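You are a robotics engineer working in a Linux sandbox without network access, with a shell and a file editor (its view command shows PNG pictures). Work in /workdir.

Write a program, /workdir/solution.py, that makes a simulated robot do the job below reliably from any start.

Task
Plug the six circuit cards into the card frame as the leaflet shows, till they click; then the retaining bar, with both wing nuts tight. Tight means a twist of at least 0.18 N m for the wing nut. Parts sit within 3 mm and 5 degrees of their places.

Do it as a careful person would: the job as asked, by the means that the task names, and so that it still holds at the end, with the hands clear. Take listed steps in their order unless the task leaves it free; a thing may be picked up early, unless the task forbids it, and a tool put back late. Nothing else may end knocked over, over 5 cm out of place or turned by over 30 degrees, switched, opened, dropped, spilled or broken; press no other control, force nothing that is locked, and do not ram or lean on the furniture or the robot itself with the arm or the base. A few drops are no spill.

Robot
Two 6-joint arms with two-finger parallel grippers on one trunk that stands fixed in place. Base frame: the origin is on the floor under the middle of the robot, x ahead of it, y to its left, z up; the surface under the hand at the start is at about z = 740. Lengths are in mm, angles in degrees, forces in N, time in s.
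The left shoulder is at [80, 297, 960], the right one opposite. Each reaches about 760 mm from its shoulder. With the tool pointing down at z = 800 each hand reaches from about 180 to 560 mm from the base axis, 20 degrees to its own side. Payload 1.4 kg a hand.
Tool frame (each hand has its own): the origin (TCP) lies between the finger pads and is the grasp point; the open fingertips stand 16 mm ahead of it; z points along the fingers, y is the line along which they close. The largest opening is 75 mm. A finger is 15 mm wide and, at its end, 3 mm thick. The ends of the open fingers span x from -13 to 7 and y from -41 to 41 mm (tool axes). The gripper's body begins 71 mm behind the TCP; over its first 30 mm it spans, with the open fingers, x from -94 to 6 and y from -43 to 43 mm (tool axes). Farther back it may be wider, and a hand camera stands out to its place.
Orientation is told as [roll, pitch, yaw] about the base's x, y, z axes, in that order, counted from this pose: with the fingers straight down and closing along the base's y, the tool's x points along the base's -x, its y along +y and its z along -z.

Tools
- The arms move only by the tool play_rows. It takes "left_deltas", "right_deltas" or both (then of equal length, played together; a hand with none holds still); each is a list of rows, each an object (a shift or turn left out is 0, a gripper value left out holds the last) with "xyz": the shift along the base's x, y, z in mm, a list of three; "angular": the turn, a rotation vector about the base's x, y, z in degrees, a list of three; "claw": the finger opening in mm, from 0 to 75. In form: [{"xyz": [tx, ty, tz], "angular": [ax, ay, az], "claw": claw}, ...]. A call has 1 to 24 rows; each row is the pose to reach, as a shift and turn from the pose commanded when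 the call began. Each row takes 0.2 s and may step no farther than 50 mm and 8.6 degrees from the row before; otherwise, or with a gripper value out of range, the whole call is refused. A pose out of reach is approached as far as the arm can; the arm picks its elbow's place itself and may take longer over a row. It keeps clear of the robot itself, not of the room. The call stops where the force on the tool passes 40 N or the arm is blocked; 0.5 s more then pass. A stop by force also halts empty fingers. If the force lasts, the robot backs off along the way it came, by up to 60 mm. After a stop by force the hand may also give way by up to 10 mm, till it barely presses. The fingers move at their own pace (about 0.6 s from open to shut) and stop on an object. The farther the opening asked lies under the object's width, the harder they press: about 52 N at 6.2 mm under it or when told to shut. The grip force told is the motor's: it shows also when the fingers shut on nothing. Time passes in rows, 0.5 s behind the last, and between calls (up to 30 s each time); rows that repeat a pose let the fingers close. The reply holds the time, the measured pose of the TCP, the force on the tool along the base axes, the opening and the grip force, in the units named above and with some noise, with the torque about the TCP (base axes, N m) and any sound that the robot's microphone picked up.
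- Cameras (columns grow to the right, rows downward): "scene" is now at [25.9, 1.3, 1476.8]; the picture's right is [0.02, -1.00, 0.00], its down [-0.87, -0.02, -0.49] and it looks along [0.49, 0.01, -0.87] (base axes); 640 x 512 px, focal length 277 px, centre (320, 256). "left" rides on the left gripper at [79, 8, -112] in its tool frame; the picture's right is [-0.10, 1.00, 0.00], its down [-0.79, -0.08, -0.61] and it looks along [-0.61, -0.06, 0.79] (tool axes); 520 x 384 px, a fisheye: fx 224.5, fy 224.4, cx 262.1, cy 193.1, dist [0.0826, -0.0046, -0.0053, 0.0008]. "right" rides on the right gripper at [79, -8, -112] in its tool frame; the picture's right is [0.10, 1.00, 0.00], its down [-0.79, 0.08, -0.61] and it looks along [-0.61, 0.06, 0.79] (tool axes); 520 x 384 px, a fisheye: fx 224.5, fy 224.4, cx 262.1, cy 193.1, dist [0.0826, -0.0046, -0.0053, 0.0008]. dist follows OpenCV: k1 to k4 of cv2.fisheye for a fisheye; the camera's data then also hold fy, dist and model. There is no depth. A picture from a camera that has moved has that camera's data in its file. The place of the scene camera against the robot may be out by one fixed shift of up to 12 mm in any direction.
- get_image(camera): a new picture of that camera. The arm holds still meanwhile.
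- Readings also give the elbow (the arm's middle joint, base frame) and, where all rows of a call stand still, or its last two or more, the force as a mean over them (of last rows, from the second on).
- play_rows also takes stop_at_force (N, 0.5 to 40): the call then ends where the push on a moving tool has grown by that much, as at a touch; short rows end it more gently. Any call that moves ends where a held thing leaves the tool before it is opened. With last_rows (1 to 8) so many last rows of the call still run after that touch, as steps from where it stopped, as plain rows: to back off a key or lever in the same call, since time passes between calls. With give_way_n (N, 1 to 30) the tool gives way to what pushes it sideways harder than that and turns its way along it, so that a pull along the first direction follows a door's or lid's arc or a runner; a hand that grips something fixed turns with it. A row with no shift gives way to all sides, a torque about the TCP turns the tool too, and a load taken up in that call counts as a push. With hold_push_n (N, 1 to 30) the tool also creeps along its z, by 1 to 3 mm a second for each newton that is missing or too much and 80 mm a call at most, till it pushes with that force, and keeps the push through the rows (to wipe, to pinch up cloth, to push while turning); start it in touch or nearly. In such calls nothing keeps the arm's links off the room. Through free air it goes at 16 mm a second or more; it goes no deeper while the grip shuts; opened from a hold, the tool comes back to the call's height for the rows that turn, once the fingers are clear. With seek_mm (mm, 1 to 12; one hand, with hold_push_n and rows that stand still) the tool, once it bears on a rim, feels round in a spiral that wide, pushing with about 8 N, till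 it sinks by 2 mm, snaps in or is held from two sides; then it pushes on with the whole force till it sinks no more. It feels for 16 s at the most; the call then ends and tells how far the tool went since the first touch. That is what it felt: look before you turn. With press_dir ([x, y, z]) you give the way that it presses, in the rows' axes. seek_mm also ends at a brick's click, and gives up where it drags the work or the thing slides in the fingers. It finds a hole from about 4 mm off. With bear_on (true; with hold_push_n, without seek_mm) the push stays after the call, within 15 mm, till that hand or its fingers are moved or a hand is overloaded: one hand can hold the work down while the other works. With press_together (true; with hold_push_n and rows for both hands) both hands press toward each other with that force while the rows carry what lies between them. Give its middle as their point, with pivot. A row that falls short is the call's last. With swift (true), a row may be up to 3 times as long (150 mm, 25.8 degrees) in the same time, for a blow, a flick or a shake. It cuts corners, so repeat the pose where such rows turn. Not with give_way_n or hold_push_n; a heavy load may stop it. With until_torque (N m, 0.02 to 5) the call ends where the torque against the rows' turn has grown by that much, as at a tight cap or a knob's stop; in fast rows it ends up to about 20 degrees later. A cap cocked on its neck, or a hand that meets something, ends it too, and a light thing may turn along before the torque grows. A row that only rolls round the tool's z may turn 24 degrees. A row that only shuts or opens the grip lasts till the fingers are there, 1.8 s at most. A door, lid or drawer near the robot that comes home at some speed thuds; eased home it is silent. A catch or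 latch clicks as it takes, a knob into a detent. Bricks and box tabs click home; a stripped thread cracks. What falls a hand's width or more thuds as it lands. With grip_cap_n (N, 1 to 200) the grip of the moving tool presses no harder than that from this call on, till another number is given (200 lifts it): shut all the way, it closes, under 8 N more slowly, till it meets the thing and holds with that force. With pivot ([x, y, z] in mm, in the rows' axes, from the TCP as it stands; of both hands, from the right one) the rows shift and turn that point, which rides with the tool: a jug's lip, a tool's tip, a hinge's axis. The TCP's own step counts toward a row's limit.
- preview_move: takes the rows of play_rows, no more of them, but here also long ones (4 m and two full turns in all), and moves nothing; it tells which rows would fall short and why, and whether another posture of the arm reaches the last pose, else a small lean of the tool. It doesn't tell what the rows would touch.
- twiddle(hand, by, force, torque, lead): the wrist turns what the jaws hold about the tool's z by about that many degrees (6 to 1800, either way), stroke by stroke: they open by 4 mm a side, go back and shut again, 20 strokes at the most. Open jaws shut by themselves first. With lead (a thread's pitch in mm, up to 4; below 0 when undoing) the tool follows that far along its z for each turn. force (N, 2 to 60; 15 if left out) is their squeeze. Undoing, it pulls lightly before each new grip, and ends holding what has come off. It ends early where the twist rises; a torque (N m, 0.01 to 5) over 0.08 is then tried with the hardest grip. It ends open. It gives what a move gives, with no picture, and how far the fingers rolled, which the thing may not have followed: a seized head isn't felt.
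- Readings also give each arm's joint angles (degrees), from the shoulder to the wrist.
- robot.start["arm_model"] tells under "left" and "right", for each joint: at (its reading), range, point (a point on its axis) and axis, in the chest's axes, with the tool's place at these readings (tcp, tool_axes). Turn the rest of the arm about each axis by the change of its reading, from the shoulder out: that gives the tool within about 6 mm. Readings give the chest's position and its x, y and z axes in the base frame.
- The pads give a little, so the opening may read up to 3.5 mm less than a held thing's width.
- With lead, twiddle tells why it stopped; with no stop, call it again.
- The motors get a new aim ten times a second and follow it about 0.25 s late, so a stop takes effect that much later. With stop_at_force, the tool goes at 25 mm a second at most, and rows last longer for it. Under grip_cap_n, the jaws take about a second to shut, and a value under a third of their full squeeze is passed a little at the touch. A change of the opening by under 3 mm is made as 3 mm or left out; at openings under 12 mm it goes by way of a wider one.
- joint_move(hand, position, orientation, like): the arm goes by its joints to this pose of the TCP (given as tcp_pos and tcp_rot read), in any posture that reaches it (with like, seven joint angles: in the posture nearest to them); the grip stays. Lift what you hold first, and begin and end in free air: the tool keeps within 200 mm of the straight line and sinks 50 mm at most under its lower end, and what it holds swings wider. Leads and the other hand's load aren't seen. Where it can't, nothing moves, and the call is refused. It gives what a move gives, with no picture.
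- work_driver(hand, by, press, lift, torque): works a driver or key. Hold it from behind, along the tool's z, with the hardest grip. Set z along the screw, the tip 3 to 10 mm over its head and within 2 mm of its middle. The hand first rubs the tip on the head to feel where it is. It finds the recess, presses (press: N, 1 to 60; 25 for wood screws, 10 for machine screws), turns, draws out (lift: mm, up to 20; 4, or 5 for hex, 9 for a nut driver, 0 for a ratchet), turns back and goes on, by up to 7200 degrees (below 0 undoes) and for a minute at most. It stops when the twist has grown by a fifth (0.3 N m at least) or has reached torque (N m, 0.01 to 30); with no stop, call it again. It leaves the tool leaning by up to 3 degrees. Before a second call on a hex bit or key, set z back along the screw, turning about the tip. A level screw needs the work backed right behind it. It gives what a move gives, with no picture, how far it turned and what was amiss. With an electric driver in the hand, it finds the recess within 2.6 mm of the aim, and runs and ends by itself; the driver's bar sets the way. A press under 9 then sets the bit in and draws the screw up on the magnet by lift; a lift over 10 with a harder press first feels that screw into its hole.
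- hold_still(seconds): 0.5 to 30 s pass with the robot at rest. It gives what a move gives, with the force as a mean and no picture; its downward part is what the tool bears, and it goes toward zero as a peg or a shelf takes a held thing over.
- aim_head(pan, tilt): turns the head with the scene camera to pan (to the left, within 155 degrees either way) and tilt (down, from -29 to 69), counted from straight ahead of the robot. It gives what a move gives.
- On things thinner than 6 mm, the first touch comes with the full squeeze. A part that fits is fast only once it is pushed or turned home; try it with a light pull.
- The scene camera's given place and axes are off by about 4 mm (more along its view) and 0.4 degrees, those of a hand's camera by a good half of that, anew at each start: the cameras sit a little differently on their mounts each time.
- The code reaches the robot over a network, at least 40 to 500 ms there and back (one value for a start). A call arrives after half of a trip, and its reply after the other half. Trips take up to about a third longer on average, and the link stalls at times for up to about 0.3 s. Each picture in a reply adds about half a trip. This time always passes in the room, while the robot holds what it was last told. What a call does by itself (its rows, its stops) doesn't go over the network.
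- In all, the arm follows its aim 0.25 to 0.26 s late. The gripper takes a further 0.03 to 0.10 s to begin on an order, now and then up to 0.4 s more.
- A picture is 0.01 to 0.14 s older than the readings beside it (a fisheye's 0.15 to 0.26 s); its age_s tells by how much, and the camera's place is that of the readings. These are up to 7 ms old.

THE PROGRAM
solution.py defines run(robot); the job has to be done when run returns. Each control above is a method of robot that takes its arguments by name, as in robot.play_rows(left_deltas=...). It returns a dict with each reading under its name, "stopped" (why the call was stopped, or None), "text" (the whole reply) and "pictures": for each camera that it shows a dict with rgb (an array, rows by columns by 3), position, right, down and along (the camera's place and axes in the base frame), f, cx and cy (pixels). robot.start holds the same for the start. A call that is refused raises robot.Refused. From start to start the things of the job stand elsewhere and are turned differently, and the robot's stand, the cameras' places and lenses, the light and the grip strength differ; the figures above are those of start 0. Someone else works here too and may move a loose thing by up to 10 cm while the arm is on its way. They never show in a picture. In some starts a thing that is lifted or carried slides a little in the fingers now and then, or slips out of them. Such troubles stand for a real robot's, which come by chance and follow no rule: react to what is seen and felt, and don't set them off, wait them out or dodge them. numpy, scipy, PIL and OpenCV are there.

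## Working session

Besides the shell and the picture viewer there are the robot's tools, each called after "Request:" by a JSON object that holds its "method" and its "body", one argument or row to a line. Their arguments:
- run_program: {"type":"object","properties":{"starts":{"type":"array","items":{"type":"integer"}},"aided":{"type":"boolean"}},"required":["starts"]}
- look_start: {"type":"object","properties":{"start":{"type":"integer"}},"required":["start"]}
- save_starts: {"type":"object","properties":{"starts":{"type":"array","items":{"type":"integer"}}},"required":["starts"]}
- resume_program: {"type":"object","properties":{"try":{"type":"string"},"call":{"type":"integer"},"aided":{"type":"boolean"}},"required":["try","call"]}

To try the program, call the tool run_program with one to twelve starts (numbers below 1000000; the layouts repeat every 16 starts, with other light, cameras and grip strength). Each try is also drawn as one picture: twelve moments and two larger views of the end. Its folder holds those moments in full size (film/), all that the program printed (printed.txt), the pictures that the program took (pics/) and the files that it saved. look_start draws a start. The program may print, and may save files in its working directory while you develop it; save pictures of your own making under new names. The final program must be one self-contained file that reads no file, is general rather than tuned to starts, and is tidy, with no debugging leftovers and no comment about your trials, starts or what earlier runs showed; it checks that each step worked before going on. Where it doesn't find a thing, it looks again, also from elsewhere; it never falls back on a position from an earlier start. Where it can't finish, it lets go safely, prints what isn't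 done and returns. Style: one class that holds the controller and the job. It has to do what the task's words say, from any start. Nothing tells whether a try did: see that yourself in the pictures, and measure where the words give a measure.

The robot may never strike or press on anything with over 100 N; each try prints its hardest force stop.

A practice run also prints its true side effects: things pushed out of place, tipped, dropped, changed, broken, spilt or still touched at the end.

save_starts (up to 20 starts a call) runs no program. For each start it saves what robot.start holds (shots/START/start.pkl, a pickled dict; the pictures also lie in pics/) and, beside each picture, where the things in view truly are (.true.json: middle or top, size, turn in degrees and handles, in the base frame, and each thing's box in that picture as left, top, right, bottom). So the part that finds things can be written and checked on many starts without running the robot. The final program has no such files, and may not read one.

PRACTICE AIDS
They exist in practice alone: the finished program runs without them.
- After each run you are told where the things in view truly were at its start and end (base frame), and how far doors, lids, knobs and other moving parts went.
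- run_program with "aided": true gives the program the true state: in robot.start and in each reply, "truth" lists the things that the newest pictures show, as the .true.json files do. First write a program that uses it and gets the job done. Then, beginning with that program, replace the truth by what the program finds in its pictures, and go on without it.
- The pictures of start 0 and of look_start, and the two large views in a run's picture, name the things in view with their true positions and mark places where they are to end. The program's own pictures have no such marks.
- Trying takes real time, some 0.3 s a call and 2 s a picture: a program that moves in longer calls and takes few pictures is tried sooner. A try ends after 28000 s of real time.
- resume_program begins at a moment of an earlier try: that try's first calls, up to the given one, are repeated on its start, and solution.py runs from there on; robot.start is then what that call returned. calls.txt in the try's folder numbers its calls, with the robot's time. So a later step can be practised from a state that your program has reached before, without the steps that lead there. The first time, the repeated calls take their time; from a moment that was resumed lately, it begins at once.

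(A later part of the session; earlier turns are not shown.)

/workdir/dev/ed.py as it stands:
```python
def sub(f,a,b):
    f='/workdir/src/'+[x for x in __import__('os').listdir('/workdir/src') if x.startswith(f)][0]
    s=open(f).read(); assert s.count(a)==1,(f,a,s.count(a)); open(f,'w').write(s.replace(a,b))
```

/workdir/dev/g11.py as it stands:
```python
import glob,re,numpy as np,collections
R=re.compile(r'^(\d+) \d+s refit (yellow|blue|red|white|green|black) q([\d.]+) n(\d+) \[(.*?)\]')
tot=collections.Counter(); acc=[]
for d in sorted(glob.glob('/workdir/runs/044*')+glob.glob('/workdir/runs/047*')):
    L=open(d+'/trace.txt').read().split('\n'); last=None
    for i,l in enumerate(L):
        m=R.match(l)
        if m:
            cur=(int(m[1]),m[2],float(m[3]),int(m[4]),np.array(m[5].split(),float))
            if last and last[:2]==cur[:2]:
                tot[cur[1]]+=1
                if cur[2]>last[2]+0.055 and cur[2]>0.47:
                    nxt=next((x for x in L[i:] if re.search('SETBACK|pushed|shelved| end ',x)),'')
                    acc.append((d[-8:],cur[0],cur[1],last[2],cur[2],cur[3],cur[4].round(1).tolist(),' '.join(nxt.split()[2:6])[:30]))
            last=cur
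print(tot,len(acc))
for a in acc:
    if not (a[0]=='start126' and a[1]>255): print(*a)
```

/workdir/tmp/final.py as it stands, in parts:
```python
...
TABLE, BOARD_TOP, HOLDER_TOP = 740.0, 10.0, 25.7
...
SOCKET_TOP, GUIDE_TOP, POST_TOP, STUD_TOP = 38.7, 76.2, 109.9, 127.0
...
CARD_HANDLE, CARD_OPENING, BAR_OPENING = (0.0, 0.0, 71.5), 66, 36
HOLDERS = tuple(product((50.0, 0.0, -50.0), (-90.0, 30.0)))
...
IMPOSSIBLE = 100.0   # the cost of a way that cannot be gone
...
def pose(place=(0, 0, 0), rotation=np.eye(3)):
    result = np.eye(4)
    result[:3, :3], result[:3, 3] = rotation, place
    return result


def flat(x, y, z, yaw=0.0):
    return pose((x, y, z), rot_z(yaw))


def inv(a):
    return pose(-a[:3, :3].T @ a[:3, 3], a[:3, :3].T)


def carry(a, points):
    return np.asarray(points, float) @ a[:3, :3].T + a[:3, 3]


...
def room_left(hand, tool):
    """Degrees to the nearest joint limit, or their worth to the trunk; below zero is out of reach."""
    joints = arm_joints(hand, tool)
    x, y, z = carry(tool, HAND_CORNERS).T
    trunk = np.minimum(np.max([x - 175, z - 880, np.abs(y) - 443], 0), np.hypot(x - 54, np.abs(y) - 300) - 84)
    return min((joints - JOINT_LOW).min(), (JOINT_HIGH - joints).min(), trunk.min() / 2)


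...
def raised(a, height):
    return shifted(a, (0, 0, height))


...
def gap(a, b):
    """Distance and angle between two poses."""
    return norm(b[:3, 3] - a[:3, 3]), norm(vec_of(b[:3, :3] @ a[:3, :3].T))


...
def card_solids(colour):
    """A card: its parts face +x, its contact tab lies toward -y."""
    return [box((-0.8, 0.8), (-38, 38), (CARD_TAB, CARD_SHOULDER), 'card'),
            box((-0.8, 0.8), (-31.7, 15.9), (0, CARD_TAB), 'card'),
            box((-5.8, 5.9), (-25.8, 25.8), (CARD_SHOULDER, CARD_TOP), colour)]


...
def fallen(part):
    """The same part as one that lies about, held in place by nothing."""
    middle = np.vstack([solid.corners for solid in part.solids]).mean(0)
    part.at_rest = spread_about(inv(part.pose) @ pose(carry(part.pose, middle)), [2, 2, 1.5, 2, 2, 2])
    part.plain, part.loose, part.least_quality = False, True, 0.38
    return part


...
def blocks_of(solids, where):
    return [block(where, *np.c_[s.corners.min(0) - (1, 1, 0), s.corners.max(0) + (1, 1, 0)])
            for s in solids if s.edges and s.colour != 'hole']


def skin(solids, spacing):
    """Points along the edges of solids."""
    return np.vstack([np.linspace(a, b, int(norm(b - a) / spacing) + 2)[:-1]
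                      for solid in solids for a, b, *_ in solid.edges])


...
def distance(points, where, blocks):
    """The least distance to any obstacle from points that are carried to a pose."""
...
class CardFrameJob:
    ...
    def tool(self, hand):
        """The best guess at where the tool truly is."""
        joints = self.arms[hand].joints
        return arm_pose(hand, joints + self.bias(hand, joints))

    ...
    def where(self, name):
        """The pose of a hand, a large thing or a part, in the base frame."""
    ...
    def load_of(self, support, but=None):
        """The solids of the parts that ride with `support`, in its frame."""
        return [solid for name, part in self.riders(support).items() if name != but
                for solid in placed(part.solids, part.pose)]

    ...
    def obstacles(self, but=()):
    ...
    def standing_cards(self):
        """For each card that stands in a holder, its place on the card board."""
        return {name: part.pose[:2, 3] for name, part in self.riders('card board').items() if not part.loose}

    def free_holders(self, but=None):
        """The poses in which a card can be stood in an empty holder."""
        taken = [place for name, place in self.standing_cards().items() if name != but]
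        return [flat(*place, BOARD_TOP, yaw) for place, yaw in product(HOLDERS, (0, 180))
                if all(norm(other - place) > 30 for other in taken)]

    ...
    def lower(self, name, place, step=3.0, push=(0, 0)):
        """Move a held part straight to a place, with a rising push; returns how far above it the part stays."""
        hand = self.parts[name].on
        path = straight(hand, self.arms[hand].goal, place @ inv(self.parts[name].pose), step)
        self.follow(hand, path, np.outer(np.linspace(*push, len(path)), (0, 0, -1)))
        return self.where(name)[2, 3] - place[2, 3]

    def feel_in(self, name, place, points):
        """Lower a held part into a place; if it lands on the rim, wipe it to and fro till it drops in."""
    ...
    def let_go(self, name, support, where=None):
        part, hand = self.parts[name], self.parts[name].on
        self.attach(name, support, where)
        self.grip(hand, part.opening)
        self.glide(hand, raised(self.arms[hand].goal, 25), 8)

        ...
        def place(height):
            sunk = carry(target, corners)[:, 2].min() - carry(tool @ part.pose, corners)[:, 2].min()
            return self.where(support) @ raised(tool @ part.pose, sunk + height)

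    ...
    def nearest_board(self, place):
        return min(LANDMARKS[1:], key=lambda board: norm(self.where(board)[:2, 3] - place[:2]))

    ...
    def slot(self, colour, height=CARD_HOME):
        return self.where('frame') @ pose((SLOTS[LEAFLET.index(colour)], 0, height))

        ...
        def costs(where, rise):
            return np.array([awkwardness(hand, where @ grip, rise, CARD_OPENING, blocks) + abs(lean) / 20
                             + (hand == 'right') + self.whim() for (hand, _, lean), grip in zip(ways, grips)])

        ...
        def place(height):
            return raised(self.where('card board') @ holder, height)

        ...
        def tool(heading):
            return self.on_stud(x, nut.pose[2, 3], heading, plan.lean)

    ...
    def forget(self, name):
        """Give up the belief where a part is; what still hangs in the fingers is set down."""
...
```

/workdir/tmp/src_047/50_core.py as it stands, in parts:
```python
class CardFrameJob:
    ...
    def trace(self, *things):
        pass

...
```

```bash
cd /workdir; grep -vE " sight | route " runs/047_start126/trace.txt | awk '$1>=95 && $1<=300' | cut -c1-190 | head -230
```

```text
95 199s lowered [ 0.35 -0.59 5.87 -0.16 -0.3 -0.25] [-1.7, -1.0, 6.8]
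96 202s lowered [-0.63 -0.82 4.41 -0.25 -0.19 -0.2 ] [-0.7, -0.5, 12.0]
97 204s TEXT heard: snap
97 204s pushed True [-1.5, -1.6, 21.2]
99 206s PIC right
99 206s refit red q0.58 n85 [-0. -0.09 -0.02 -0.07 -0.01 0.03]
99 206s refit red q0.65 n74 [-5.64 0.82 0.71 0.47 4.28 -0.19]
99 206s end [-4.99 0.7 1.13 0.25 4.04 -0.48]
101 209s SAVE before white 101 wall 223 cpu 14
101 209s grip white 10.62 ('left', 0, 45) None
107 224s PIC left
107 224s refit white q0.77 n186 [ 0.4 -0.16 0.13 -0.04 -0.52 -0.05]
108 227s miss [[ 0.73 -1.71 0.69]] [-0.23 0.13 -0.05 0.36 0.07 0.12]
109 230s miss [[ 0.78 -0.25 -0.63]] [ 0.11 -0.4 0.34 -0.19 0.3 0.38]
110 230s PIC left
110 230s refit white q0.72 n166 [ 0.45 -0.11 0.21 -0. -0.77 0.08]
110 230s miss [[ 0.72 -0.61 -1.03]] [ 0.11 -0.4 0.34 -0.19 0.3 0.38]
110 230s at [0.23 0.79 1.13 0.21 0.49 0.13]
111 232s width 50.80
113 234s PIC left
113 234s refit white q0.71 n204 [-0.87 -0.53 0.22 -0.18 0.86 0.09]
113 234s refit white q0.71 n204 [-0.87 -0.53 0.19 -0.19 0.97 0.12]
113 234s in hand [-0.46 -0.29 -0.01 0.07 0.86 -0.19]
116 242s PIC left
116 242s refit white q0.49 n200 [ 0.38 0.06 -0.58 0.09 -0.33 -0. ]
116 242s refit white q0.59 n204 [-1.78 -0.01 1.13 -0.04 3.89 0.48]
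117 245s miss [[-1.57 -2. -0.25] [-1.41 -2.03 -1.04]] [-0.09 0.37 -0.94 0.91 0.31 -0.26]
118 248s miss [[-0.02 0.64 0.16] [-0.36 0.69 0.13]] [-0. 0.07 -0.07 -0.1 -0.16 -0.26]
119 248s PIC left
119 248s refit white q0.50 n147 [ 0.31 -0.11 -0.1 -0.1 -0.19 0.06]
119 248s refit white q0.52 n148 [ 2.68 -0.93 -0.32 -1.29 -3.68 1.05]
119 248s miss [[1.62 0.56 1.3 ] [1.17 0.62 0.99]] [-0. 0.07 -0.07 -0.1 -0.16 -0.26]
120 251s miss [[-0.74 0.75 -0.18] [-0.71 0.74 -0.24]] [ 0.04 0.21 -0.37 0.09 0.13 -0.04]
121 251s PIC left
121 251s refit white q0.54 n146 [ 0.71 0.09 0.38 0.13 -0.41 -0.02]
121 251s refit white q0.60 n143 [ 5.37 -0.78 1.84 -1.5 -8.98 0.67]
121 251s miss [[ 4.02 -0.79 1.49] [ 3.09 -0.62 -0.44]] [ 0.04 0.21 -0.37 0.09 0.13 -0.04]
123 254s PIC left
123 254s refit white q0.45 n167 [-0.25 0.08 0.61 0.13 0.45 -0.08]
123 254s refit white q0.51 n165 [-4.29 0.29 -0.33 1.02 6.2 1.09]
123 254s miss [[-1.17 -0.32 3.98] [-2.67 -0.09 4.71]] [ 0.06 0.49 -0.2 0.01 -0.1 -0.03]
124 257s miss [[-1.83 1.55 -2.71] [-1.91 1.56 -2.42]] [-0.03 -0.01 -0.34 -0.14 0.01 -0.15]
125 260s miss [[0.64 0.07 0.23] [0.75 0.05 0.31]] [ 0.05 -0.13 0.28 -0.1 0.05 0.16]
126 260s PIC left
126 260s refit white q0.53 n155 [-0.12 0.15 -0.3 0.18 0.03 0.05]
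126 260s refit white q0.53 n155 [ 0.44 -0.17 -0.52 -0.2 -0.63 0.62]
126 260s miss [[ 1.1 0.14 -0.03] [ 1.26 0.11 0.22]] [ 0.05 -0.13 0.28 -0.1 0.05 0.16]
127 262s lowered [ 3.56 -0.98 5.65 0.09 -0.83 0.18] [-0.2, 0.7, 1.6]
128 265s lowered [ 3.02 -1.02 13.55 0.31 -1.35 -0.04] [-1.3, 0.9, 7.2]
129 266s lowered [ 1.76 -1.2 11.62 0.52 -1.06 -0.32] [-2.2, 1.9, 11.0]
130 270s SETBACK RuntimeError('the white card does not go home')
132 272s PIC left
132 272s refit white q0.53 n202 [-0.77 0.16 -0.06 0.24 0.55 0.02]
132 272s refit white q0.58 n200 [-1.66 0.6 -0.42 0.96 2.88 -0.39]
133 275s miss [[-1.21 0.98 -3.91] [-1.28 0.99 -3.39]] [-0.09 -0.32 -0.04 -0.1 -0.17 -0.05]
134 278s miss [[ 0.48 -0.47 -1.42] [ 0.24 -0.44 -1.35]] [-0.04 -0.35 0.35 -0.08 -0.17 -0.17]
135 278s PIC left
135 278s refit white q0.51 n153 [ 0.3 -0.02 -0.09 0.03 -0.14 0.08]
135 278s refit white q0.52 n153 [ 1.8 -0.53 -0.2 -0.68 -2.43 0.96]
135 278s miss [[ 2.13 0.4 -1.34] [ 1.61 0.47 -1.25]] [-0.04 -0.35 0.35 -0.08 -0.17 -0.17]
136 281s miss [[ 0.2 0.38 -0.12] [ 0.21 0.38 -0.04]] [ 0.03 -0.01 0.01 -0. -0.02 0.06]
137 281s PIC left
137 281s refit white q0.51 n153 [ 0.23 0.06 0.13 0.11 -0.02 0.05]
137 281s refit white q0.51 n150 [ 1.62 -0.59 -0.05 -0.78 -2.19 0.93]
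137 281s miss [[ 0.5 0.42 -0.03] [ 0.46 0.43 0.17]] [ 0.03 -0.01 0.01 -0. -0.02 0.06]
138 283s lowered [ 1.61 -0.28 6.14 -0.12 -0.51 0.32] [0.3, -2.6, 3.3]
139 286s lowered [ 3.68 -3.09 13.5 -0.74 -1.36 0.24] [0.3, 1.2, 9.5]
140 287s lowered [ 2.58 -2.88 11.11 -0.86 -1.15 0.1 ] [-4.1, 3.5, 11.4]
141 291s SETBACK RuntimeError('the white card does not go home')
141 291s PUT BACK
144 298s PIC left
144 298s refit white q0.56 n184 [-0.33 0.12 -1.3 0.2 -0.33 -0.2 ]
144 298s refit white q0.68 n192 [-0.04 0.25 -1.36 0.39 -1.22 -0.92]
145 301s miss [[3.45 0.46 0.41] [3.47 0.68 0.69]] [ 0.05 -0.09 0.38 0.26 -0.2 -0.29]
146 304s miss [[-3.6 1.9 -1.86] [-3.61 1.8 -2.39]] [ 0.02 -0.2 -0.13 -0.47 -0.29 0.22]
147 307s miss [[-0.97 0.12 -1.93] [-0.97 0.08 -2. ]] [-0.07 -0.14 -0.26 0.33 -0.1 -0.02]
149 310s PIC left
149 310s refit white q0.61 n201 [ 0.24 0.04 0.05 0.07 -0.14 -0.02]
149 310s refit white q0.67 n200 [ 0.18 0.14 0.03 0.2 -0.1 -0.26]
149 310s miss [[0.15 0.26 0.3 ] [0.15 0.25 0.42]] [ 0.02 0.11 -0.01 0.11 -0.11 -0.22]
150 313s lowered [-0.26 0.58 2.03 0.04 -0.16 0.1 ] [-1.6, 1.1, 2.3]
151 315s lowered [ 0.94 0.52 10.01 -0.01 -0.66 0.31] [-1.6, 1.9, 7.2]
152 315s PIC left
152 315s refit white q0.70 n170 [ 0.52 -0.04 0.01 -0.07 -0.45 0.17]
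152 315s refit white q0.70 n170 [ 0.55 -0.05 0.03 -0.05 -0.57 0.29]
152 315s shelved [ 0.25 0.64 8.74 -0.05 -1.17 0.73]
153 318s SETBACK RuntimeError('the white card does not go into a holder')
156 325s PIC left
156 325s refit white q0.56 n201 [-0.58 -0.13 1.36 -0.2 0.94 0.23]
156 325s refit white q0.59 n200 [-2.52 0.08 1.08 0.08 4.24 0.33]
157 328s miss [[-2.26 -0.24 -1.05] [-1.8 -0.31 -1.36]] [ 0.01 0.34 -0.81 0.44 0.52 0.06]
158 330s miss [[-0.88 -0.91 1.89] [-0.73 -0.93 1.74]] [-0.14 0.37 -0.4 0.3 -0.06 0.03]
159 330s PIC left
159 330s refit white q0.53 n150 [0.08 0.09 0.12 0.02 0.09 0.12]
159 330s refit white q0.53 n150 [-0.78 0.08 -0.15 0.16 1.75 0.79]
159 330s miss [[ 0.06 -0.59 2.26] [ 0.07 -0.59 2.12]] [-0.14 0.37 -0.4 0.3 -0.06 0.03]
160 333s lowered [ 1.19 0.25 5.01 -0.13 -0.34 0.1 ] [-3.1, 3.1, 1.2]
161 335s lowered [-0.59 0.35 10.09 0.21 -0.68 0.46] [-4.1, 4.3, 7.0]
162 336s lowered [-1.58 0.43 7.8 0.22 -0.58 0.36] [-1.7, 0.7, 11.5]
163 341s SETBACK RuntimeError('the white card does not go home')
163 341s PUT BACK
166 348s PIC left
166 348s refit white q0.58 n184 [-0.61 -0.02 -1.32 0.06 -0.12 -0.12]
166 348s refit white q0.69 n196 [-0.62 0. -1.4 0.14 -0.47 -0.38]
167 351s miss [[-0.06 0.86 -1.16] [-0.06 0.81 -1.31]] [-0.01 -0.29 0.21 -0.15 -0.22 0.07]
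168 351s PIC left
168 351s refit white q0.68 n201 [ 0.1 0.06 0. 0.1 -0.03 -0.03]
168 351s refit white q0.68 n201 [ 0.15 0.1 -0.02 0.17 0.02 -0.09]
168 351s miss [[-0.24 0.43 -1.06] [-0.24 0.41 -1.22]] [-0.01 -0.29 0.21 -0.15 -0.22 0.07]
169 354s lowered [-0.36 2.09 2.58 0.42 -0.1 0.31] [-0.7, -0.5, 0.7]
170 356s lowered [ 0.82 1.93 10.45 0.45 -0.5 0.4 ] [-1.2, 2.0, 6.7]
171 356s PIC left
171 356s refit white q0.72 n171 [ 0.8 -0.06 -0.12 -0.09 -0.44 0.25]
171 356s refit white q0.72 n171 [ 0.83 -0.08 -0.12 -0.09 -0.46 0.36]
171 356s shelved [ 0.25 2.13 8.58 0.4 -0.93 0.82]
172 359s SETBACK RuntimeError('the white card does not go into a holder')
172 359s PUT BACK
174 360s PIC left
174 360s refit white q0.59 n189 [-0.52 0.01 0.06 0.01 0.29 -0.07]
174 360s refit white q0.68 n201 [-1.15 0.07 0.14 0.04 0.61 -0.16]
175 363s miss [[-0.77 0.36 -0.6 ] [-0.76 0.73 -0.89]] [ 0.04 -0.03 -0.12 0.23 -0.07 -0.57]
176 366s miss [[-0.69 0.63 0.41] [-0.68 0.75 0.12]] [ 0.07 -0.09 0.24 -0.4 -0.05 -0.11]
177 369s miss [[-0.18 0.78 0.31] [-0.18 0.79 0.1 ]] [-0.04 -0.13 0.37 -0.45 -0.25 -0.06]
178 369s PIC left
178 369s refit white q0.65 n201 [ 0.06 0.01 -0.03 0.07 0.01 -0.02]
178 369s refit white q0.68 n200 [ 0.57 -0.03 -0.09 0.02 -0.13 -0.03]
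178 369s miss [[-0.42 0.19 0.67] [-0.42 0.2 0.48]] [-0.04 -0.13 0.37 -0.45 -0.25 -0.06]
179 372s lowered [ 2.14 1.8 9.59 0.4 -0.59 0.13] [0.6, 0.6, 4.4]
180 373s lowered [ 3.42 2.81 9.84 0.33 -1.16 0.4 ] [0.3, 1.6, 5.7]
181 375s lowered [ 6.12 2.35 9.57 0.41 -1.7 0.11] [-1.1, 0.2, 4.2]
182 376s lowered [ 9.03 2.35 9.87 0.57 -2.14 -0.16] [-1.3, -0.6, 3.4]
183 378s lowered [11.3 2.48 9.61 0.39 -2.63 -0.09] [-1.3, -0.3, 2.3]
184 380s lowered [12.77 1.8 9.48 0.25 -2.72 -0.22] [-1.0, -1.1, 1.3]
185 381s lowered [13.22 1.64 9.51 0.16 -3.03 -0.28] [-3.0, -2.0, 1.2]
186 383s lowered [13.85 2.38 9.32 0.37 -3.07 -0.37] [-2.9, -0.5, 3.3]
190 390s SAVE before green 190 wall 451 cpu 22
190 390s grip green 12.50 ('left', 180, 0) (array([ 50., -90.]), np.float64(180.0))
194 399s PIC left
194 399s refit green q0.73 n186 [-0.47 0.27 -0.08 0.12 1.03 0.2 ]
195 402s miss [[ 1.08 -2.06 1.69]] [-0.15 0.36 -0.32 0.55 0.18 -0.16]
196 406s miss [[ 1.14 -1.1 1.61]] [ 0.03 0.2 -0.06 0.29 0.32 0.09]
197 408s miss [[ 0.9 -0.81 0.29]] [-0.09 -0.09 0.23 0.03 -0.05 -0.03]
198 408s PIC left
198 408s refit green q0.67 n163 [-0.27 -0.03 -0.06 0.09 0.37 -0.03]
198 408s miss [[ 1.21 -0.44 0.04]] [-0.09 -0.09 0.23 0.03 -0.05 -0.03]
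198 408s at [ 0.28 -1.24 -0.06 -0.01 0.53 0.08]
199 410s width 50.80
201 412s PIC left
201 412s refit green q0.71 n204 [-0.21 0.56 -0.26 0.15 0.5 0.1 ]
201 412s refit green q0.71 n204 [-0.23 0.58 -0.29 0.17 0.51 0.12]
201 412s in hand [ 0.49 -0.35 0.27 0.15 -0.5 -0.09]
204 422s PIC left
204 422s refit green q0.70 n198 [ 0.47 -0.14 0.13 -0.16 -0.26 0.03]
204 422s refit green q0.71 n199 [ 0.64 -0.26 0.59 -0.44 -0.21 0.18]
205 425s miss [[-0.78 1.95 -1.83] [-0.78 1.77 -1.54]] [ 0.12 -0.32 0.1 -0.22 -0.01 -0.1 ]
206 428s miss [[ 0.2 1.37 -0.7 ] [ 0.19 1.27 -0.66]] [ 0.23 0.16 -0.4 0.3 0.13 0.12]
207 430s miss [[-0.84 1.48 -1.38] [-0.84 1.46 -1.18]] [ 0.08 -0.12 -0.13 -0.04 0.01 0.06]
209 433s PIC left
209 433s refit green q0.70 n199 [ 0.41 0.02 -0.03 -0.02 -0.29 0.17]
209 433s refit green q0.70 n199 [ 1.1 0. -0.48 -0.22 -1.05 0.76]
209 433s miss [[ 0.95 0.35 -0.74] [ 0.94 0.22 -0.68]] [ 0.06 -0.35 0.42 -0.16 0.11 0.05]
210 436s miss [[-0.18 0.63 0.39] [-0.19 0.5 0.46]] [ 0.04 -0.02 0.13 -0.21 -0.01 -0.11]
211 436s PIC left
211 436s refit green q0.70 n199 [ 0.12 -0.02 -0.05 -0.06 -0.13 0.1 ]
211 436s refit green q0.71 n199 [ 0.75 0.01 -0.69 -0.19 -0.93 0.6 ]
211 436s miss [[-0.49 0.91 0.19] [-0.5 0.7 0.23]] [ 0.04 -0.02 0.13 -0.21 -0.01 -0.11]
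212 439s miss [[-0.11 0.36 0.63] [-0.11 0.4 0.43]] [-0.02 0.4 -0.55 0.39 -0.09 0.02]
213 439s PIC left
213 439s refit green q0.69 n198 [-0.07 0.02 0. -0.02 0.04 0.05]
213 439s refit green q0.69 n199 [ 1.13 0.04 -1.55 0.01 -1.52 0.06]
213 439s miss [[-0.1 0.42 0.66] [-0.1 0.43 0.44]] [-0.02 0.4 -0.55 0.39 -0.09 0.02]
214 442s lowered [ 1.54 1.22 8.26 0.13 -0.23 -0.01] [-0.2, 1.0, 5.7]
215 444s lowered [ 3.61 1.4 8.56 0.23 -0.24 -0.18] [-1.8, 2.2, 3.0]
216 446s lowered [ 5.8 6.33 -1.18 1.09 -1.1 -0. ] [-1.0, 2.2, -0.6]
217 447s lowered [ 0.06 0.79 -0.95 0.43 -0.14 -0.1 ] [0.9, -1.8, -1.2]
218 449s lowered [ 0.09 0.29 1.13 0.14 0.18 -0. ] [0.4, -1.9, 2.8]
219 449s PIC left
219 449s refit green q0.73 n155 [-0.26 -0.09 -0.05 -0.04 0.18 -0.2 ]
219 449s shelved [-0.14 0.1 -0.78 0.12 0.42 -0.14]
221 452s grip green 3.50 ('right', 0, 15) None
227 469s PIC right
227 469s refit green q0.80 n187 [ 0.09 -0.11 -0.05 0.03 0.3 0.01]
228 472s miss [[ 0.55 -1.06 0.02]] [ 0.12 0.21 -0.37 0.26 -0.03 0.05]
229 472s PIC right
229 472s refit green q0.79 n170 [ 0.14 0.06 -0.02 0.06 0.02 -0.06]
229 472s miss [[ 0.61 -1.01 0.02]] [ 0.12 0.21 -0.37 0.26 -0.03 0.05]
229 472s at [ 0.95 -0.63 -0.23 0.18 -0.06 0.04]
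230 474s width 50.80
232 476s PIC right
232 476s refit green q0.83 n198 [-0.13 0.29 -0.13 0.01 -0. 0.03]
232 476s in hand [ 0.16 0.27 0.09 -0.02 -0. -0.03]
234 482s PIC right
234 482s refit green q0.75 n200 [-0.32 0.1 -0.07 0.11 0.07 -0.17]
235 485s miss [[-0.52 0.57 -0.72] [-0.56 0.58 -0.76]] [-0.05 -0.23 0.27 -0.2 0.06 -0.04]
236 485s PIC right
236 485s refit green q0.76 n203 [ 0.14 0.09 0.01 0.07 -0.16 -0.01]
236 485s miss [[ 0.77 -0.23 0.35] [ 0.82 -0.24 0.49]] [-0.05 -0.23 0.27 -0.2 0.06 -0.04]
237 487s lowered [ 0.16 0.07 4.07 0.09 -0.09 0.15] [-2.4, -1.3, 2.5]
238 490s lowered [-0.02 -0.18 1.66 0.19 -0.08 0.07] [-0.9, -0.4, 6.2]
239 493s lowered [-0.68 -0.35 4.45 0.18 0.04 -0.13] [-2.1, 0.4, 9.6]
240 495s TEXT heard: snap
240 495s pushed True [-0.3, 0.5, 21.0]
242 496s PIC right
242 496s refit green q0.71 n123 [-0.04 0.04 -0.01 0.04 -0. -0.03]
242 496s refit green q0.71 n123 [-0.06 0.12 -0. 0.1 -0. -0.13]
242 496s end [ 0.4 0.22 0.23 0.27 -0.07 -0.24]
244 500s SAVE before black 244 wall 583 cpu 26
244 500s grip black 14.50 ('left', 0, -5) (array([-50., -90.]), np.float64(180.0))
250 515s PIC left
250 515s refit black q0.73 n186 [-0.37 -0.2 -0.02 -0.09 1.38 0.01]
251 518s miss [[ 0.22 -1.13 -0.32]] [-0.08 0.19 -0.31 0.52 0.09 0.16]
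252 518s PIC left
252 518s refit black q0.81 n168 [-0.12 -0.08 -0.14 -0.05 0.18 -0.07]
252 518s miss [[ 0.07 -0.96 -0.21]] [-0.08 0.19 -0.31 0.52 0.09 0.16]
252 518s at [-0.91 0.07 0.07 -0.31 -0.38 0.05]
253 520s width 50.80
255 522s PIC left
255 522s refit black q0.77 n207 [-0.33 -0.38 -0.67 -0.11 0.18 -0.06]
255 522s in hand [ 0.01 -0.24 0.68 0.1 0.18 0.07]
258 531s PIC left
258 531s refit black q0.58 n207 [ 0.01 0.02 -0.02 -0.01 0.01 0.11]
258 531s refit black q0.63 n207 [-0.41 -0.04 -0.61 -0. 0.61 0.33]
260 537s SETBACK RuntimeError('something is in the way of the left hand')
262 538s PIC left
262 538s refit black q0.60 n207 [-0.15 -0.14 0.01 -0.11 0.14 0.1 ]
262 538s refit black q0.68 n209 [-2.93 0.02 -3.47 0.1 3.85 0.09]
263 541s miss [[ -2.12 -10.04 -1.42] [ -2.09 -9.57 -1.29]] [-0.4 -0.25 -0.35 0.83 1.67 0.15]
264 544s miss [[-2.63 -9.2 0.29] [-2.6 -8.73 0.42]] [-0.36 0.05 -0.31 0.48 1.58 0.19]
265 547s miss [[-1.7 -5.94 0.56] [-1.66 -5.38 0.66]] [-0.21 -0.01 -0.03 0.14 0.99 0.46]
267 550s PIC left
```

```bash
cd /workdir; sed -e 's/(yellow|blue|red|white|green|black)/(bar|first wing nut|second wing nut)/; s/SETBACK|pushed|shelved| end /SETBACK|holes|LOST/' dev/g11.py > dev/g13.py; python3 dev/g13.py | cut -c1-150 | head -50; cat src/10_geom.py | sed -n 1,63p
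```

```text
Counter({'second wing nut': 61, 'first wing nut': 49, 'bar': 4}) 12
start113 199 first wing nut 0.56 0.66 138 [-0.0, -2.0, -2.8, -6.9, -0.8, -0.6] holes [[-0.52 -3.62 -7.32]]
start116 447 second wing nut 0.54 0.69 141 [-0.3, -1.6, -4.2, -2.3, 0.4, 0.5] holes [[ 0.1 0.82
start117 504 second wing nut 0.57 0.63 117 [-0.3, 6.3, 0.2, 7.0, -0.2, -0.0] holes [[-0.14 0.67 -6.45]]
start120 407 first wing nut 0.43 0.65 150 [0.2, 0.2, -0.6, -0.1, 0.0, 21.6] LOST LookupError('the second w
start120 464 second wing nut 0.47 0.57 85 [-0.3, 0.9, 1.6, -2.4, -0.2, -3.9] holes [[-0.29 -2.48 -7.38]]
start121 441 first wing nut 0.52 0.66 150 [0.0, -0.1, -0.8, 0.0, -0.2, 20.8] LOST LookupError('the second w
start125 171 bar 0.6 0.66 201 [-0.8, -0.0, -2.6, -0.5, 0.4, 0.0] holes [[-0.03 -0.49 -9.55]
start128 177 bar 0.53 0.65 174 [-0.8, 0.8, -2.8, -0.4, 3.3, 0.2] holes [[ 0.42 0.36
start130 457 second wing nut 0.56 0.65 138 [-0.2, -1.4, -2.6, 1.0, 0.7, 0.9] holes [[ 0.24 -2.55
start135 454 second wing nut 0.5 0.57 136 [-0.4, -3.3, 0.7, -11.4, 0.2, 0.2] holes [[-0.46 1.41 -6.39]]
start135 459 second wing nut 0.58 0.68 135 [-0.0, 0.8, -2.9, 6.1, -0.3, -0.3] holes [[-0.46 1.41 -6.39]]
start137 448 first wing nut 0.56 0.72 151 [-0.1, -0.1, -0.6, 0.0, -0.1, 21.2] LOST LookupError('the second w
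# ------------------------------------------------------------------ poses

def rot_x(deg):
    c, s = np.cos(np.radians(deg)), np.sin(np.radians(deg))
    return np.array([[1, 0, 0], [0, c, -s], [0, s, c]])


def rot_y(deg):
    c, s = np.cos(np.radians(deg)), np.sin(np.radians(deg))
    return np.array([[c, 0, s], [0, 1, 0], [-s, 0, c]])


def rot_z(deg):
    c, s = np.cos(np.radians(deg)), np.sin(np.radians(deg))
    return np.array([[c, -s, 0], [s, c, 0], [0, 0, 1]])


def rot_vec(degrees):
    return cv2.Rodrigues(np.radians(np.asarray(degrees, float)))[0]


def vec_of(rotation):
    return Rotation.from_matrix(rotation).as_rotvec(degrees=True)


def pose(place=(0, 0, 0), rotation=np.eye(3)):
    result = np.eye(4)
    result[:3, :3], result[:3, 3] = rotation, place
    return result


def flat(x, y, z, yaw=0.0):
    return pose((x, y, z), rot_z(yaw))


def inv(a):
    return pose(-a[:3, :3].T @ a[:3, 3], a[:3, :3].T)


def carry(a, points):
    return np.asarray(points, float) @ a[:3, :3].T + a[:3, 3]


def nudge(step):
    """The pose for a shift (mm) and a rotation vector (degrees)."""
    return pose(step[:3], rot_vec(step[3:]))


def step_of(a):
    return np.r_[a[:3, 3], vec_of(a[:3, :3])]


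def yaw_of(a):
    return np.degrees(np.arctan2(a[1, 0] - a[0, 1], a[0, 0] + a[1, 1]))


def wrap(deg, period=360.0):
    return (deg + period / 2) % period - period / 2


def unit(v):
    return v / np.maximum(norm(v, axis=-1, keepdims=True), 1e-9)
```

```bash
cd /workdir; cat src/72_bar.py src/74_nuts.py src/76_screw.py
```

```text
    # -------------------------------------------------------------- the bar

    def bar_grip(self):
        """The hand, grip and way round that reach both the bar and the studs best."""
        options, blocks = [], self.obstacles(but=['bar'])
        for hand, yaw, lean, x, depth in product(SIDE, (0, 180), range(0, 46, 5), (36, 0, 72, -36), (7, 4, 1.5)):
            grip = pinch((x if yaw else -x, 0, BAR_THICKNESS / 2), yaw, lean, depth)
            take = self.where('bar') @ grip
            if clearance(hand, gripper_skin(hand, BAR_OPENING), take, blocks) > 0.5:
                for flip in (0, 180):
                    put = self.where('frame') @ flat(0, 0, POST_TOP, flip) @ grip
                    cost = sum(awkwardness(hand, tool, 35, BAR_OPENING, blocks) for tool in (take, put))
                    cost += lean / 10 + abs(x - 36) / 6 + 7 - depth + self.whim()
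                    options.append((cost, hand, grip, flip))
        cost, *best = min(options, key=lambda option: option[0], default=[np.inf])
        self.trace('grip bar', cost, best and (best[0], tilt_of(best[1]), best[1][:3, 3], best[2]))
        if cost > IMPOSSIBLE:
            raise RuntimeError('the bar is out of reach')
        return best

    def lay_bar(self, name):
        """Lay the bar over the studs, down onto both posts."""
        bar = self.parts[name]
        if bar.on not in SIDE:
            hand, grip, bar.flip = self.bar_grip()
            if not bar.loose:
                self.locate(self.inspect(hand, bar.on, spot=bar.pose[:3, 3]), name)
            self.take(hand, name, grip, 30)
        hand, holes = bar.on, [(x, 0, 0) for x in STUDS]

        def place(height):
            return self.where('frame') @ flat(0, 0, height, bar.flip)

        self.thread(name, place, holes)
        for depth in (1, 7):
            self.lower(name, place(POST_TOP - depth), 2)
            self.track(self.look(hand), name)
            miss = carry(inv(place(POST_TOP)) @ self.where(name), holes) - holes
            self.trace('end', miss)
            if np.abs(miss).max() < 3.5:
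                self.let_go(name, 'frame', place(POST_TOP))
                return True
        self.lower(name, place(STUD_TOP + 10))
        raise RuntimeError('the bar does not come down on the posts')

    # -------------------------------------------------------------- finding and standing the nuts

    def nut_places(self, view, middle, half):
        """Places round `middle` where a picture shows something like a lying or standing nut."""
        camera, bare = self.camera(view), Bag(**{**vars(view.beyond), 'free': view.beyond.free.copy()})
        for name in LANDMARKS:
            solids = [s for s in self.bodies[name] if s.edges and s.colour != 'wood'] + self.load_of(name)
            if name != 'clamp board':
                hide(bare, solids, inv(camera) @ self.where(name), 2)
        rests = [rest for rest in nut_rests() if round(tilt_of(rest)) in (0, 90) and rest[2, 3] < 9]
        places = likely_places(bare, camera, model_of(nut_solids(), 1.3), rests,
                               np.r_[middle[:2], TABLE + 14], half)
        self.trace('places', [(round(s, 2), p[:2].round()) for s, p in places[:4]])
        known = [self.where(name)[:2, 3] for name in NUTS if name in self.parts]
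        return [(score, place) for score, place in places
                if score > 0.17 and self.front < place[0] < self.back - 50 and place[1] > self.side
                and all(norm(place[:2] - other) > 22 for other in known)]

    def study(self, name, place):
        """Make out from two sides how a nut lies at a place; says whether one is there."""
        hand, support = nearest_hand(place), self.nearest_board(place)
        spot, views, blanks = carry(inv(self.where(support)), place) * (1, 1, 0), [], 0
        self.grip(hand, NUT_OPENING)
        for turn in (-45, 45, 90, -90, 0):
            place = carry(self.where(support), spot)
            lookout = self.vantage(hand, place, bearing_of(hand, place) + turn, 805)
            if lookout is None or len(views) == 2 or blanks == 2:
                continue
            self.travel(hand, lookout)
            self.parts.pop(name, None)
            view = self.look(hand)
            places = self.nut_places(view, carry(self.where(support), spot), 45)
            if not places:
                blanks += 1
                continue
            if not views:
                spot = carry(inv(self.where(support)), places[0][1]) * (1, 1, 0)
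            views.append((view.beyond, inv(self.where(support)) @ self.camera(view)))
        if not views:
            return False
        score, found = best_rest(views, model_of(nut_solids(), 1.3), nut_rests(), spot)
        self.trace('study', name, score, found, tilt_of(found.pose), found.pose[:3, 3])
        if score < 0.23 or found.quality < 0.48:
            return False
        self.parts[name] = nut_part(support, found.pose)
        return True

    def find_nut(self, name, near):
        """Search near a place, then round the clamp board, then round the other things.

        The other nut is noted too if it shows, so that the hands keep clear of it.
        """
        rounds = [[('clamp board', (0, y, 0)) for y in (-125, 0, 115)],
                  [('frame', (x, y, 0)) for x, y in ((-150, 0), (0, 110), (150, 0), (0, -110))],
                  [('card board', (0, y, 0)) for y in (-125, 115)]]
        if near is not None:
            if self.study(name, near):
                return
            mark = min(LANDMARKS, key=lambda mark: norm(self.where(mark)[:2, 3] - near[:2]))
            rounds.insert(0, [(mark, carry(inv(self.where(mark)), near) * (1, 1, 0))])
        for lookouts in rounds:
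            places, tried = [], []
            for mark, spot in lookouts:
                view = self.inspect(nearest_hand(carry(self.where(mark), spot)), mark, 0, 900, spot)
                places += [(score, mark, carry(inv(self.where(mark)), place))
                           for score, place in self.nut_places(view, carry(self.where(mark), spot), 200)]
            for score, mark, spot in sorted(places, key=lambda place: -place[0]):
                place = carry(self.where(mark), spot)
                missing = [nut for nut in (name, *NUTS) if nut not in self.parts and (nut == name or score > 0.27)]
                if missing and len(tried) < 5 and all(norm(place - other) > 25 for other in tried):
                    tried.append(place)
                    self.study(missing[0], place)
            if name in self.parts:
                return
        raise RuntimeError(f'the {name} is not to be seen')

    def rough_move(self, name):
        """Any grip at all on a nut whose wing tips are out of reach, and a free place to lay it."""
        nut, where, blocks = self.parts[name], self.where(name), self.obstacles(but=[name])
        body, grips = skin(nut.solids, 2), []
        middle = carry(where, body.mean(0))
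        hand = nearest_hand(middle)
        for yaw, lean, aside in product(HEADINGS, range(-35, 46, 5), (-4, 0, 4)):
            tool = aim(middle, yaw, lean) @ pose((aside, 0, 4 - FINGERTIP))
            room = min(self.room(hand, tool), self.room(hand, raised(tool, 25)))
            if room < 1 or not self.in_sight(hand, tool, middle):
                continue
            tool = lowest_clear(hand, gripper_skin(hand, NUT_OPENING), tool, blocks)
            if tool is not None:
                hold = purchase(inv(tool) @ where, [body])
                grips.append((max(5 - room, 0) / 4 - 10 * hold + self.whim(), inv(where) @ tool))
        nut.axis, nut.widths = None, (3, 36)
        for cost, grip in sorted(grips, key=lambda grip: grip[0])[:5]:
            plan = self.set_down_plan(name, hand, grip, tilt_of(where))
            if plan:
                return Bag(cost=cost, hand=hand, grip=grip, target=plan[1], to_goal=False)
        raise RuntimeError(f'the {name} lies out of reach')

    def next_move(self, name, reaches):
        """What to do with a nut that is bound for a stud.

        It goes there at once if a hand can hold it upright over the stud. Otherwise it is stood
        where a hand can take it so, stood anywhere, or laid ready for being stood up.
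        """
        def upright(grip):
            return lean_for(squared(inv(grip), 0), 0)

        def onto_stud(hand, grip):
            miss, lean = upright(grip)
            costs = reaches.get((hand, lean))
            if miss < 6 and costs is not None and costs.min() < 8:
                return costs.min(), aim((0, 0, 0), HEADINGS[costs.argmin()], lean)

        def fits(where):
            return any(onto_stud(hand, grip) for hand, lean in reaches
                       for _, grip in self.end_grips(hand, name, where, [lean]))

        def ready(hand, where):
            return any(upright(grip)[0] < 17 for _, grip in self.end_grips(hand, name, where, (-35, -30, 40, 45)))

        if self.parts[name].axis is None:
            raise LookupError(f'it is not known how the {name} lies')
        return self.best_move(
            name, onto_stud,
            lambda hand, grip: self.set_down_plan(name, hand, grip, 0, fits),
            lambda hand, grip: self.set_down_plan(name, hand, grip, 0),
            lambda hand, grip: self.set_down_plan(name, hand, grip, 90, lambda where: ready(hand, where)),
        ) or self.rough_move(name)

    # -------------------------------------------------------------- working at the studs

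    def on_stud(self, x, height, heading, lean):
        """The tool's pose round a nut that is at this height on a stud."""
        wings = carry(self.where('frame'), np.add((x, 0, height), NUT_WINGS))
        return pinch(wings, heading, lean, 7.5) @ pose((0.8, 0, 0))

    def reaches(self, x):
        """For each hand and lean, how awkward the hand is at a stud of the full frame, by heading."""
        frame, reaches = self.where('frame'), {}
        blocks = self.obstacles(but=NUTS) + [block(frame, (-128, 128), (-9, 9), (0, NUT_SEAT)),
                                             block(frame, (-96, 96), (-38, 38), (0, CARD_HOME + CARD_TOP))]
        for hand, lean in product(SIDE, range(0, 46, 5)):
            turns = wrap(HEADINGS - bearing_of(hand, carry(frame, (x, 0, 0))))
            costs = np.abs(turns) / 120 + lean / 20 + [
                awkwardness(hand, self.on_stud(x, NUT_SEAT, heading, lean), 22, NUT_OPENING, blocks)
                for heading in HEADINGS]
            if costs.min() < IMPOSSIBLE:
                reaches[hand, lean] = costs
        return reaches

    def stroke_plan(self, reaches):
        """The hand, lean, first heading and sweep of the best strokes at a stud."""
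        plans = [Bag(cost=costs[np.arange(k - sweep // 10, k + 1)].max() + 3 * (sweep == 90) + self.whim(),
                     hand=hand, lean=lean, first=HEADINGS[k], sweep=sweep)
                 for ((hand, lean), costs), sweep, k in product(reaches.items(), (90, 180), range(len(HEADINGS)))]
        return min(plans, key=lambda plan: plan.cost, default=Bag(cost=IMPOSSIBLE))

    def draw_frame(self, x, way, length):
        """Draw the frame a little way by one post, half lifting it so that it slides easily."""
        reaches = self.reaches(x)
        if not reaches:
            return
        (hand, lean), costs = min(reaches.items(), key=lambda reach: reach[1].min())

        def wanted():
            return self.on_stud(x, POST_TOP - 24, HEADINGS[costs.argmin()], lean)

        self.grip(hand, NUT_OPENING)
        self.travel(hand, raised(wanted(), 45))
        self.look(hand)
        self.home_in(hand, wanted, lambda: self.look(hand), [(0, 0, 10)], (2.0, 3.0), 20)
        self.grip(hand, 0)
        start, force = self.tool(hand), 3 * way + (0, 0, 10)
        self.press(hand, force)
        for lead in range(16, 90, 3):
            self.follow(hand, [arm_joints(hand, shifted(start, lead * way))], [force])
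            self.trace('drawn', lead, self.tool(hand)[:3, 3] - start[:3, 3], self.reply.get(hand + '_contact_force'))
            if (self.tool(hand) - start)[:3, 3] @ way > length or self.arms[hand].adrift:
                break
        moved = (self.tool(hand) - start)[:3, 3] * (1, 1, 0)
        self.follow(hand, [arm_joints(hand, shifted(start, moved))] * 5, np.linspace(force, 0, 5))
        self.grip(hand, NUT_OPENING)
        self.glide(hand, raised(self.arms[hand].goal, 45), 8)
        self.relocate('frame', shifted(self.where('frame'), moved))
        self.inspect(hand, 'frame')

    def bring_studs_in_reach(self):
        """If no hand can work well at a stud, draw it toward the middle of the bench, by the post that leads."""
        def worst():
            return max((self.stroke_plan(self.reaches(x)).cost, x) for x in STUDS)

        home, (cost, x) = self.where('frame'), worst()
        goal = home[:3, 3] + FRAME_DRAW * unit((BENCH_MIDDLE - carry(home, (x, 0, 0))) * (1, 1, 0))
        for _ in range(3):
            frame = self.where('frame')
            way, length = unit(goal - frame[:3, 3]), norm(goal - frame[:3, 3])
            self.trace('stud', x, cost, length, gap(home, frame))
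            if length < 4 or (cost < 8 and gap(home, frame)[0] < FRAME_DRAW + 12):
                return
            self.draw_frame(-x if np.sign(x) * way @ frame[:3, 0] < -0.7 else x, way, length)
            cost = worst()[0]

    def twist(self, hand):
        """The clockwise torque about the vertical, by the reading and by how far the joints trail."""
        arm = self.arms[hand]
        jacobian = arm_jacobian(hand, arm.joints)
        jacobian[:3] = np.degrees(jacobian[:3]) / 1000
        lag = np.degrees(jacobian.T / JOINT_STIFFNESS[:, None])
        likely = np.diag(np.square([1.5, 1.5, 2.0, 0.04, 0.04, 0.6]))
        noise = np.diag(np.square([0.15, 0.4, 0.5, 0.5, 0.25, 0.2]))
        wrench = likely @ lag.T @ np.linalg.solve(lag @ likely @ lag.T + noise, arm.target - arm.joints)
        self.trace('twist', -wrench[5], arm.torque[2], arm.opening)
        return (arm.torque[2] - wrench[5]) / 2

    def watch_nut(self, hand, name):
        """Look at a nut on a stud and correct its turn; returns the height at which it shows."""
        nut, view = self.parts[name], self.look(hand)
        found = self.refit(view, name, [0.5, 0.5, 1.0, 0.5, 0.5, 4], (4, 3))
        if found.quality < nut.good_quality:
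            turns = [flat(0, 0, 0, turn) for turn in range(-75, 91, 15) if turn]
            other = self.refit(view, name, [0.5, 0.5, 1.5, 0.5, 0.5, 90], (4, 3), turns)
            found = other if other.quality > found.quality + 0.06 else found
        self.trace('nut', found, found.pose[:3, 3], nut.pose[2, 3], yaw_of(self.where('frame') @ found.pose))
        turn = yaw_of(inv(nut.pose) @ found.pose)
        if abs(turn) > 6:
            nut.pose = nut.pose @ flat(0, 0, 0, turn)
        return found.pose[2, 3]

    def screw(self, name, x, plan):
        """Turn a nut down its stud, gripping it by the wing tips or the hub; says whether it ends tight."""
        hand, nut = plan.hand, self.parts[name]
        heading, twists, total = plan.first, [0.05], 0.0

        def tool(heading):
            return self.on_stud(x, nut.pose[2, 3], heading, plan.lean)

        def start():
            return min(plan.first + 8 - (plan.first + 8 - yaw_of(self.where(name))) % 90, plan.first + 2)

        def by_tips():
            return abs(wrap(start() - yaw_of(self.where(name)), 180)) > 45

        def swing(start, end, step, height):
            headings = np.linspace(start, end, int(abs(end - start) / step) + 2)[1:]
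            self.follow(hand, [arm_joints(hand, raised(tool(h), height)) for h in headings])

        self.grip(hand, NUT_OPENING)
        self.travel(hand, raised(tool(heading), 22))
        self.watch_nut(hand, name)
        while total < 3600:
            if total >= self.limit: self.glide(hand, raised(self.arms[hand].goal, 22), 8); return True  # DEV
            if start() - heading > 30:
                swing(heading, start() - 15, 8, 6)
            self.home_in(hand, lambda: tool(start()), lambda: by_tips() and self.watch_nut(hand, name),
                         [(0, -15, 9), (0, 15, 9)], (2.3, 2.0), 5)
            heading, end = start(), plan.first - (plan.sweep if by_tips() else 90)
            width = self.grip(hand, 0)
            self.trace('GRIP', by_tips(), width, heading - plan.first, total, step_of(inv(tool(heading)) @ self.tool(hand)))
            if width < 8:
                self.grip(hand, NUT_OPENING)
                raise LookupError(f'the {name} is not on its stud')
            before, extra = self.tool(hand), 0.0
            while heading > end + 1 and extra < TIGHT:
                free_run = (nut.pose[2, 3] - NUT_SEAT - 0.2) / PITCH * 360 + yaw_of(self.tool(hand) @ inv(before))
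                step = min(heading - end, max(free_run, 20) if extra < 0.09 else 5)
                swing(heading, heading - step, 7, -1.5)
                heading -= step
                twists.append(self.twist(hand))
                extra = twists[-1] - np.median(twists)
            turn = wrap(yaw_of(self.tool(hand) @ inv(before)) + 90) - 90
            total -= turn
            nut.pose = nut.pose @ flat(0, 0, max(turn * PITCH / 360, NUT_SEAT - nut.pose[2, 3]), turn)
            self.grip(hand, NUT_OPENING)
            if extra >= TIGHT and self.watch_nut(hand, name) < NUT_SEAT + 1.8:
                self.trace('TIGHT', total, extra)
                self.glide(hand, raised(self.arms[hand].goal, 22), 8)
                return True
        self.glide(hand, raised(self.arms[hand].goal, 22), 8)
        raise RuntimeError(f'the {name} does not get tight')

    def fasten(self, name):
        """Bring a wing nut a step nearer to its stud, or screw it on; says whether it is tight."""
        x = STUDS[NUTS.index(name)]
        nut, reaches = self.parts[name], self.reaches(x)
        plan = self.stroke_plan(reaches)
        self.trace('plan', plan)
        if plan.cost >= IMPOSSIBLE:
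            raise RuntimeError('a stud is out of reach')
        if nut.on != 'frame':
            move = self.next_move(name, reaches)
            self.trace('MOVE', move.hand, move.to_goal, move.cost, move.target[:3, 3], tilt_of(move.target), arm_joints(move.hand, self.where(name) @ move.grip).round())
            if not move.to_goal:
                self.lay_aside(name, move, 25)
                return False
            if nut.on not in SIDE:
                self.take(move.hand, name, move.grip, 25)

            def place(height):
                return flat(*carry(self.where('frame'), (x, 0, height)), yaw_of(move.target @ nut.pose))

            self.thread(name, place, [(0, 0, 0)])
            self.let_go(name, 'frame', place(NUT_LOOSE))
        return self.screw(name, x, plan)
```

```bash
cd /workdir; cat > tmp/e1.py <<'EOF'
import sys; sys.path.insert(0,'/workdir/dev')
from ed import sub
sub('65', """            found = moved if moved.quality > found.quality + 0.06 else found
        if found.quality > part.good_quality - 0.25:
            part.pose = found.pose

    def take(""", """            if moved.quality > found.quality + 0.02 * np.clip(gap(moved.pose, part.pose)[0], 3, 6):
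                found = moved
        if found.quality > part.good_quality - 0.25:
            part.pose = found.pose

    def take(""")
sub('70', """    def shelve(self, colour, holder):""", """    def ease_in(self, colour, place, aside):
        \"\"\"Push a held card down to a place; where it catches on an edge, lift it off and aim a little aside.\"\"\"
        def enters(target):
            return any(self.lower(colour, target, 2, push) < 6 for push in ((0, 4), (4, 9)))

        if enters(place):
            return True
        miss = (inv(place) @ self.where(colour))[:3, 3]
        for side in (-1, 1):
            target = place @ pose(side * np.copysign(aside, miss) - miss * (0.7, 0.7, 0))
            self.trace('PECK', miss, side)
            self.lower(colour, raised(target, miss[2] + 5))
            if enters(target):
                return True
        return False

    def shelve(self, colour, holder):""")
sub('70', """        if self.feel_in(colour, place(6.5), tab):
            self.lower(colour, place(-2))""", """        if self.feel_in(colour, place(6.5), tab) and self.ease_in(colour, place(-2), (3, 0, 0)):
            self.lower(colour, place(-2))""")
sub('70', """        if (any(self.lower(colour, self.slot(colour, GUIDE_TOP - 23), 2, push) < 6 for push in ((0, 4), (4, 9)))
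""", """        if (self.ease_in(colour, self.slot(colour, GUIDE_TOP - 23), (0, 1.8, 0))
""")
sub('70', """                proud = (carry(self.where(colour), CARD_HANDLE) - carry(self.slot(colour), CARD_HANDLE))[2]
""", """                beside, _, proud = carry(inv(self.slot(colour)) @ self.where(colour), CARD_HANDLE) - CARD_HANDLE
                self.trace('handle', beside, proud)
""")
sub('70', """                if proud < (3.0 if pushed.clicked else 0.8):""", """                if proud < 3.0 if pushed.clicked else proud < 0.8 and abs(beside) < 4:""")
sub('70', """        put = costs(self.slot(colour), 62) + [2 * (room_left(hand, self.slot(colour, 125) @ grip) < 2)
                                              for (hand, _, _), grip in zip(ways, grips)]""", """        put = costs(self.slot(colour), 62) + [
            2 * (room_left(hand, self.slot(colour, 125) @ grip) < 2) + max(lean - 35, 0) / 3
            for (hand, _, lean), grip in zip(ways, grips)]""")
sub('70', """        blocks, board, holders = self.obstacles(but=[colour]), self.where('card board'), self.free_holders()
""", """        blocks, board, holders = self.obstacles(but=[colour]), self.where('card board'), self.free_holders(but=colour)
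""")
sub('70', "            if min(costs) < IMPOSSIBLE:", "            if min(costs, default=IMPOSSIBLE) < IMPOSSIBLE:")
sub('60', """        taken = [place for name, place in self.standing_cards().items() if name != but]
        return [flat(*place, BOARD_TOP, yaw) for place, yaw in product(HOLDERS, (0, 180))
                if all(norm(other - place) > 30 for other in taken)]
""", """        card = skin(card_solids('unknown'), 6)
        blocks = blocks_of(self.load_of('card board', but), pose())
        holders = [flat(*place, BOARD_TOP, yaw) for place, yaw in product(HOLDERS, (0, 180))]
        return [holder for holder in holders if not blocks or distance(card, holder, blocks) > 10]
""")
sub('80', """            self.let_go(name, self.nearest_board(tool[:3, 3]))
            self.forget(name)
""", """            self.let_go(name, self.nearest_board(tool[:3, 3]))
            fallen(self.parts[name])
""")
sub('80', "self.setbacks, self.losses, remedy = 0, 0, None", "self.setbacks, self.losses, remedy = 0, 0, self.start_over")
EOF
python3 tmp/e1.py; sed -n 1,20p src/15_kin.py; grep -n "def gap" -A4 src/*.py; grep -n "standing_cards" src/*.py; cat dev/mk.sh; python3 dev/build.py tmp/final.py
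```

```text
# ------------------------------------------------------------------ the arms

def arm_pose(hand, joints):
    """The tool's pose for the six joint angles."""
    s = SIDE[hand]
    base, shoulder, elbow, pitch, swing, roll = joints
    turn = rot_z(-s * base)
    place = np.array([60.0, 300.0 * s, 960.0]) + turn @ (20, 0, 0)
    for joint, link in ((rot_y(shoulder), (0, 0, 264)), (rot_y(elbow - 90), (245, 0, 60)),
                        (rot_y(pitch - 90), (0, 0, -74)),
                        (rot_x(s * (swing - 90)) @ rot_z(s * roll), WRIST)):
        turn = turn @ joint
        place = place + turn @ link
    return pose(place, turn @ DOWN)


def arm_joints(hand, tool):
    """The joint angles for a tool pose, elbow up; beyond reach the arm comes out straight."""
    s = SIDE[hand]
src/15_kin.py:102:def gap(a, b):
src/15_kin.py-103-    """Distance and angle between two poses."""
src/15_kin.py-104-    return norm(b[:3, 3] - a[:3, 3]), norm(vec_of(b[:3, :3] @ a[:3, :3].T))
src/15_kin.py-105-
src/15_kin.py-106-
src/60_survey.py:103:    def standing_cards(self):
src/60_survey.py:116:        colours, places = zip(*self.standing_cards().items())
#!/bin/bash
cd /workdir; cat src/[0-8]*.py dev/dbg.py dev/$1.py > solution.py; python3 -c "import ast;ast.parse(open('solution.py').read())"
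undefined set()
2407 lines
```

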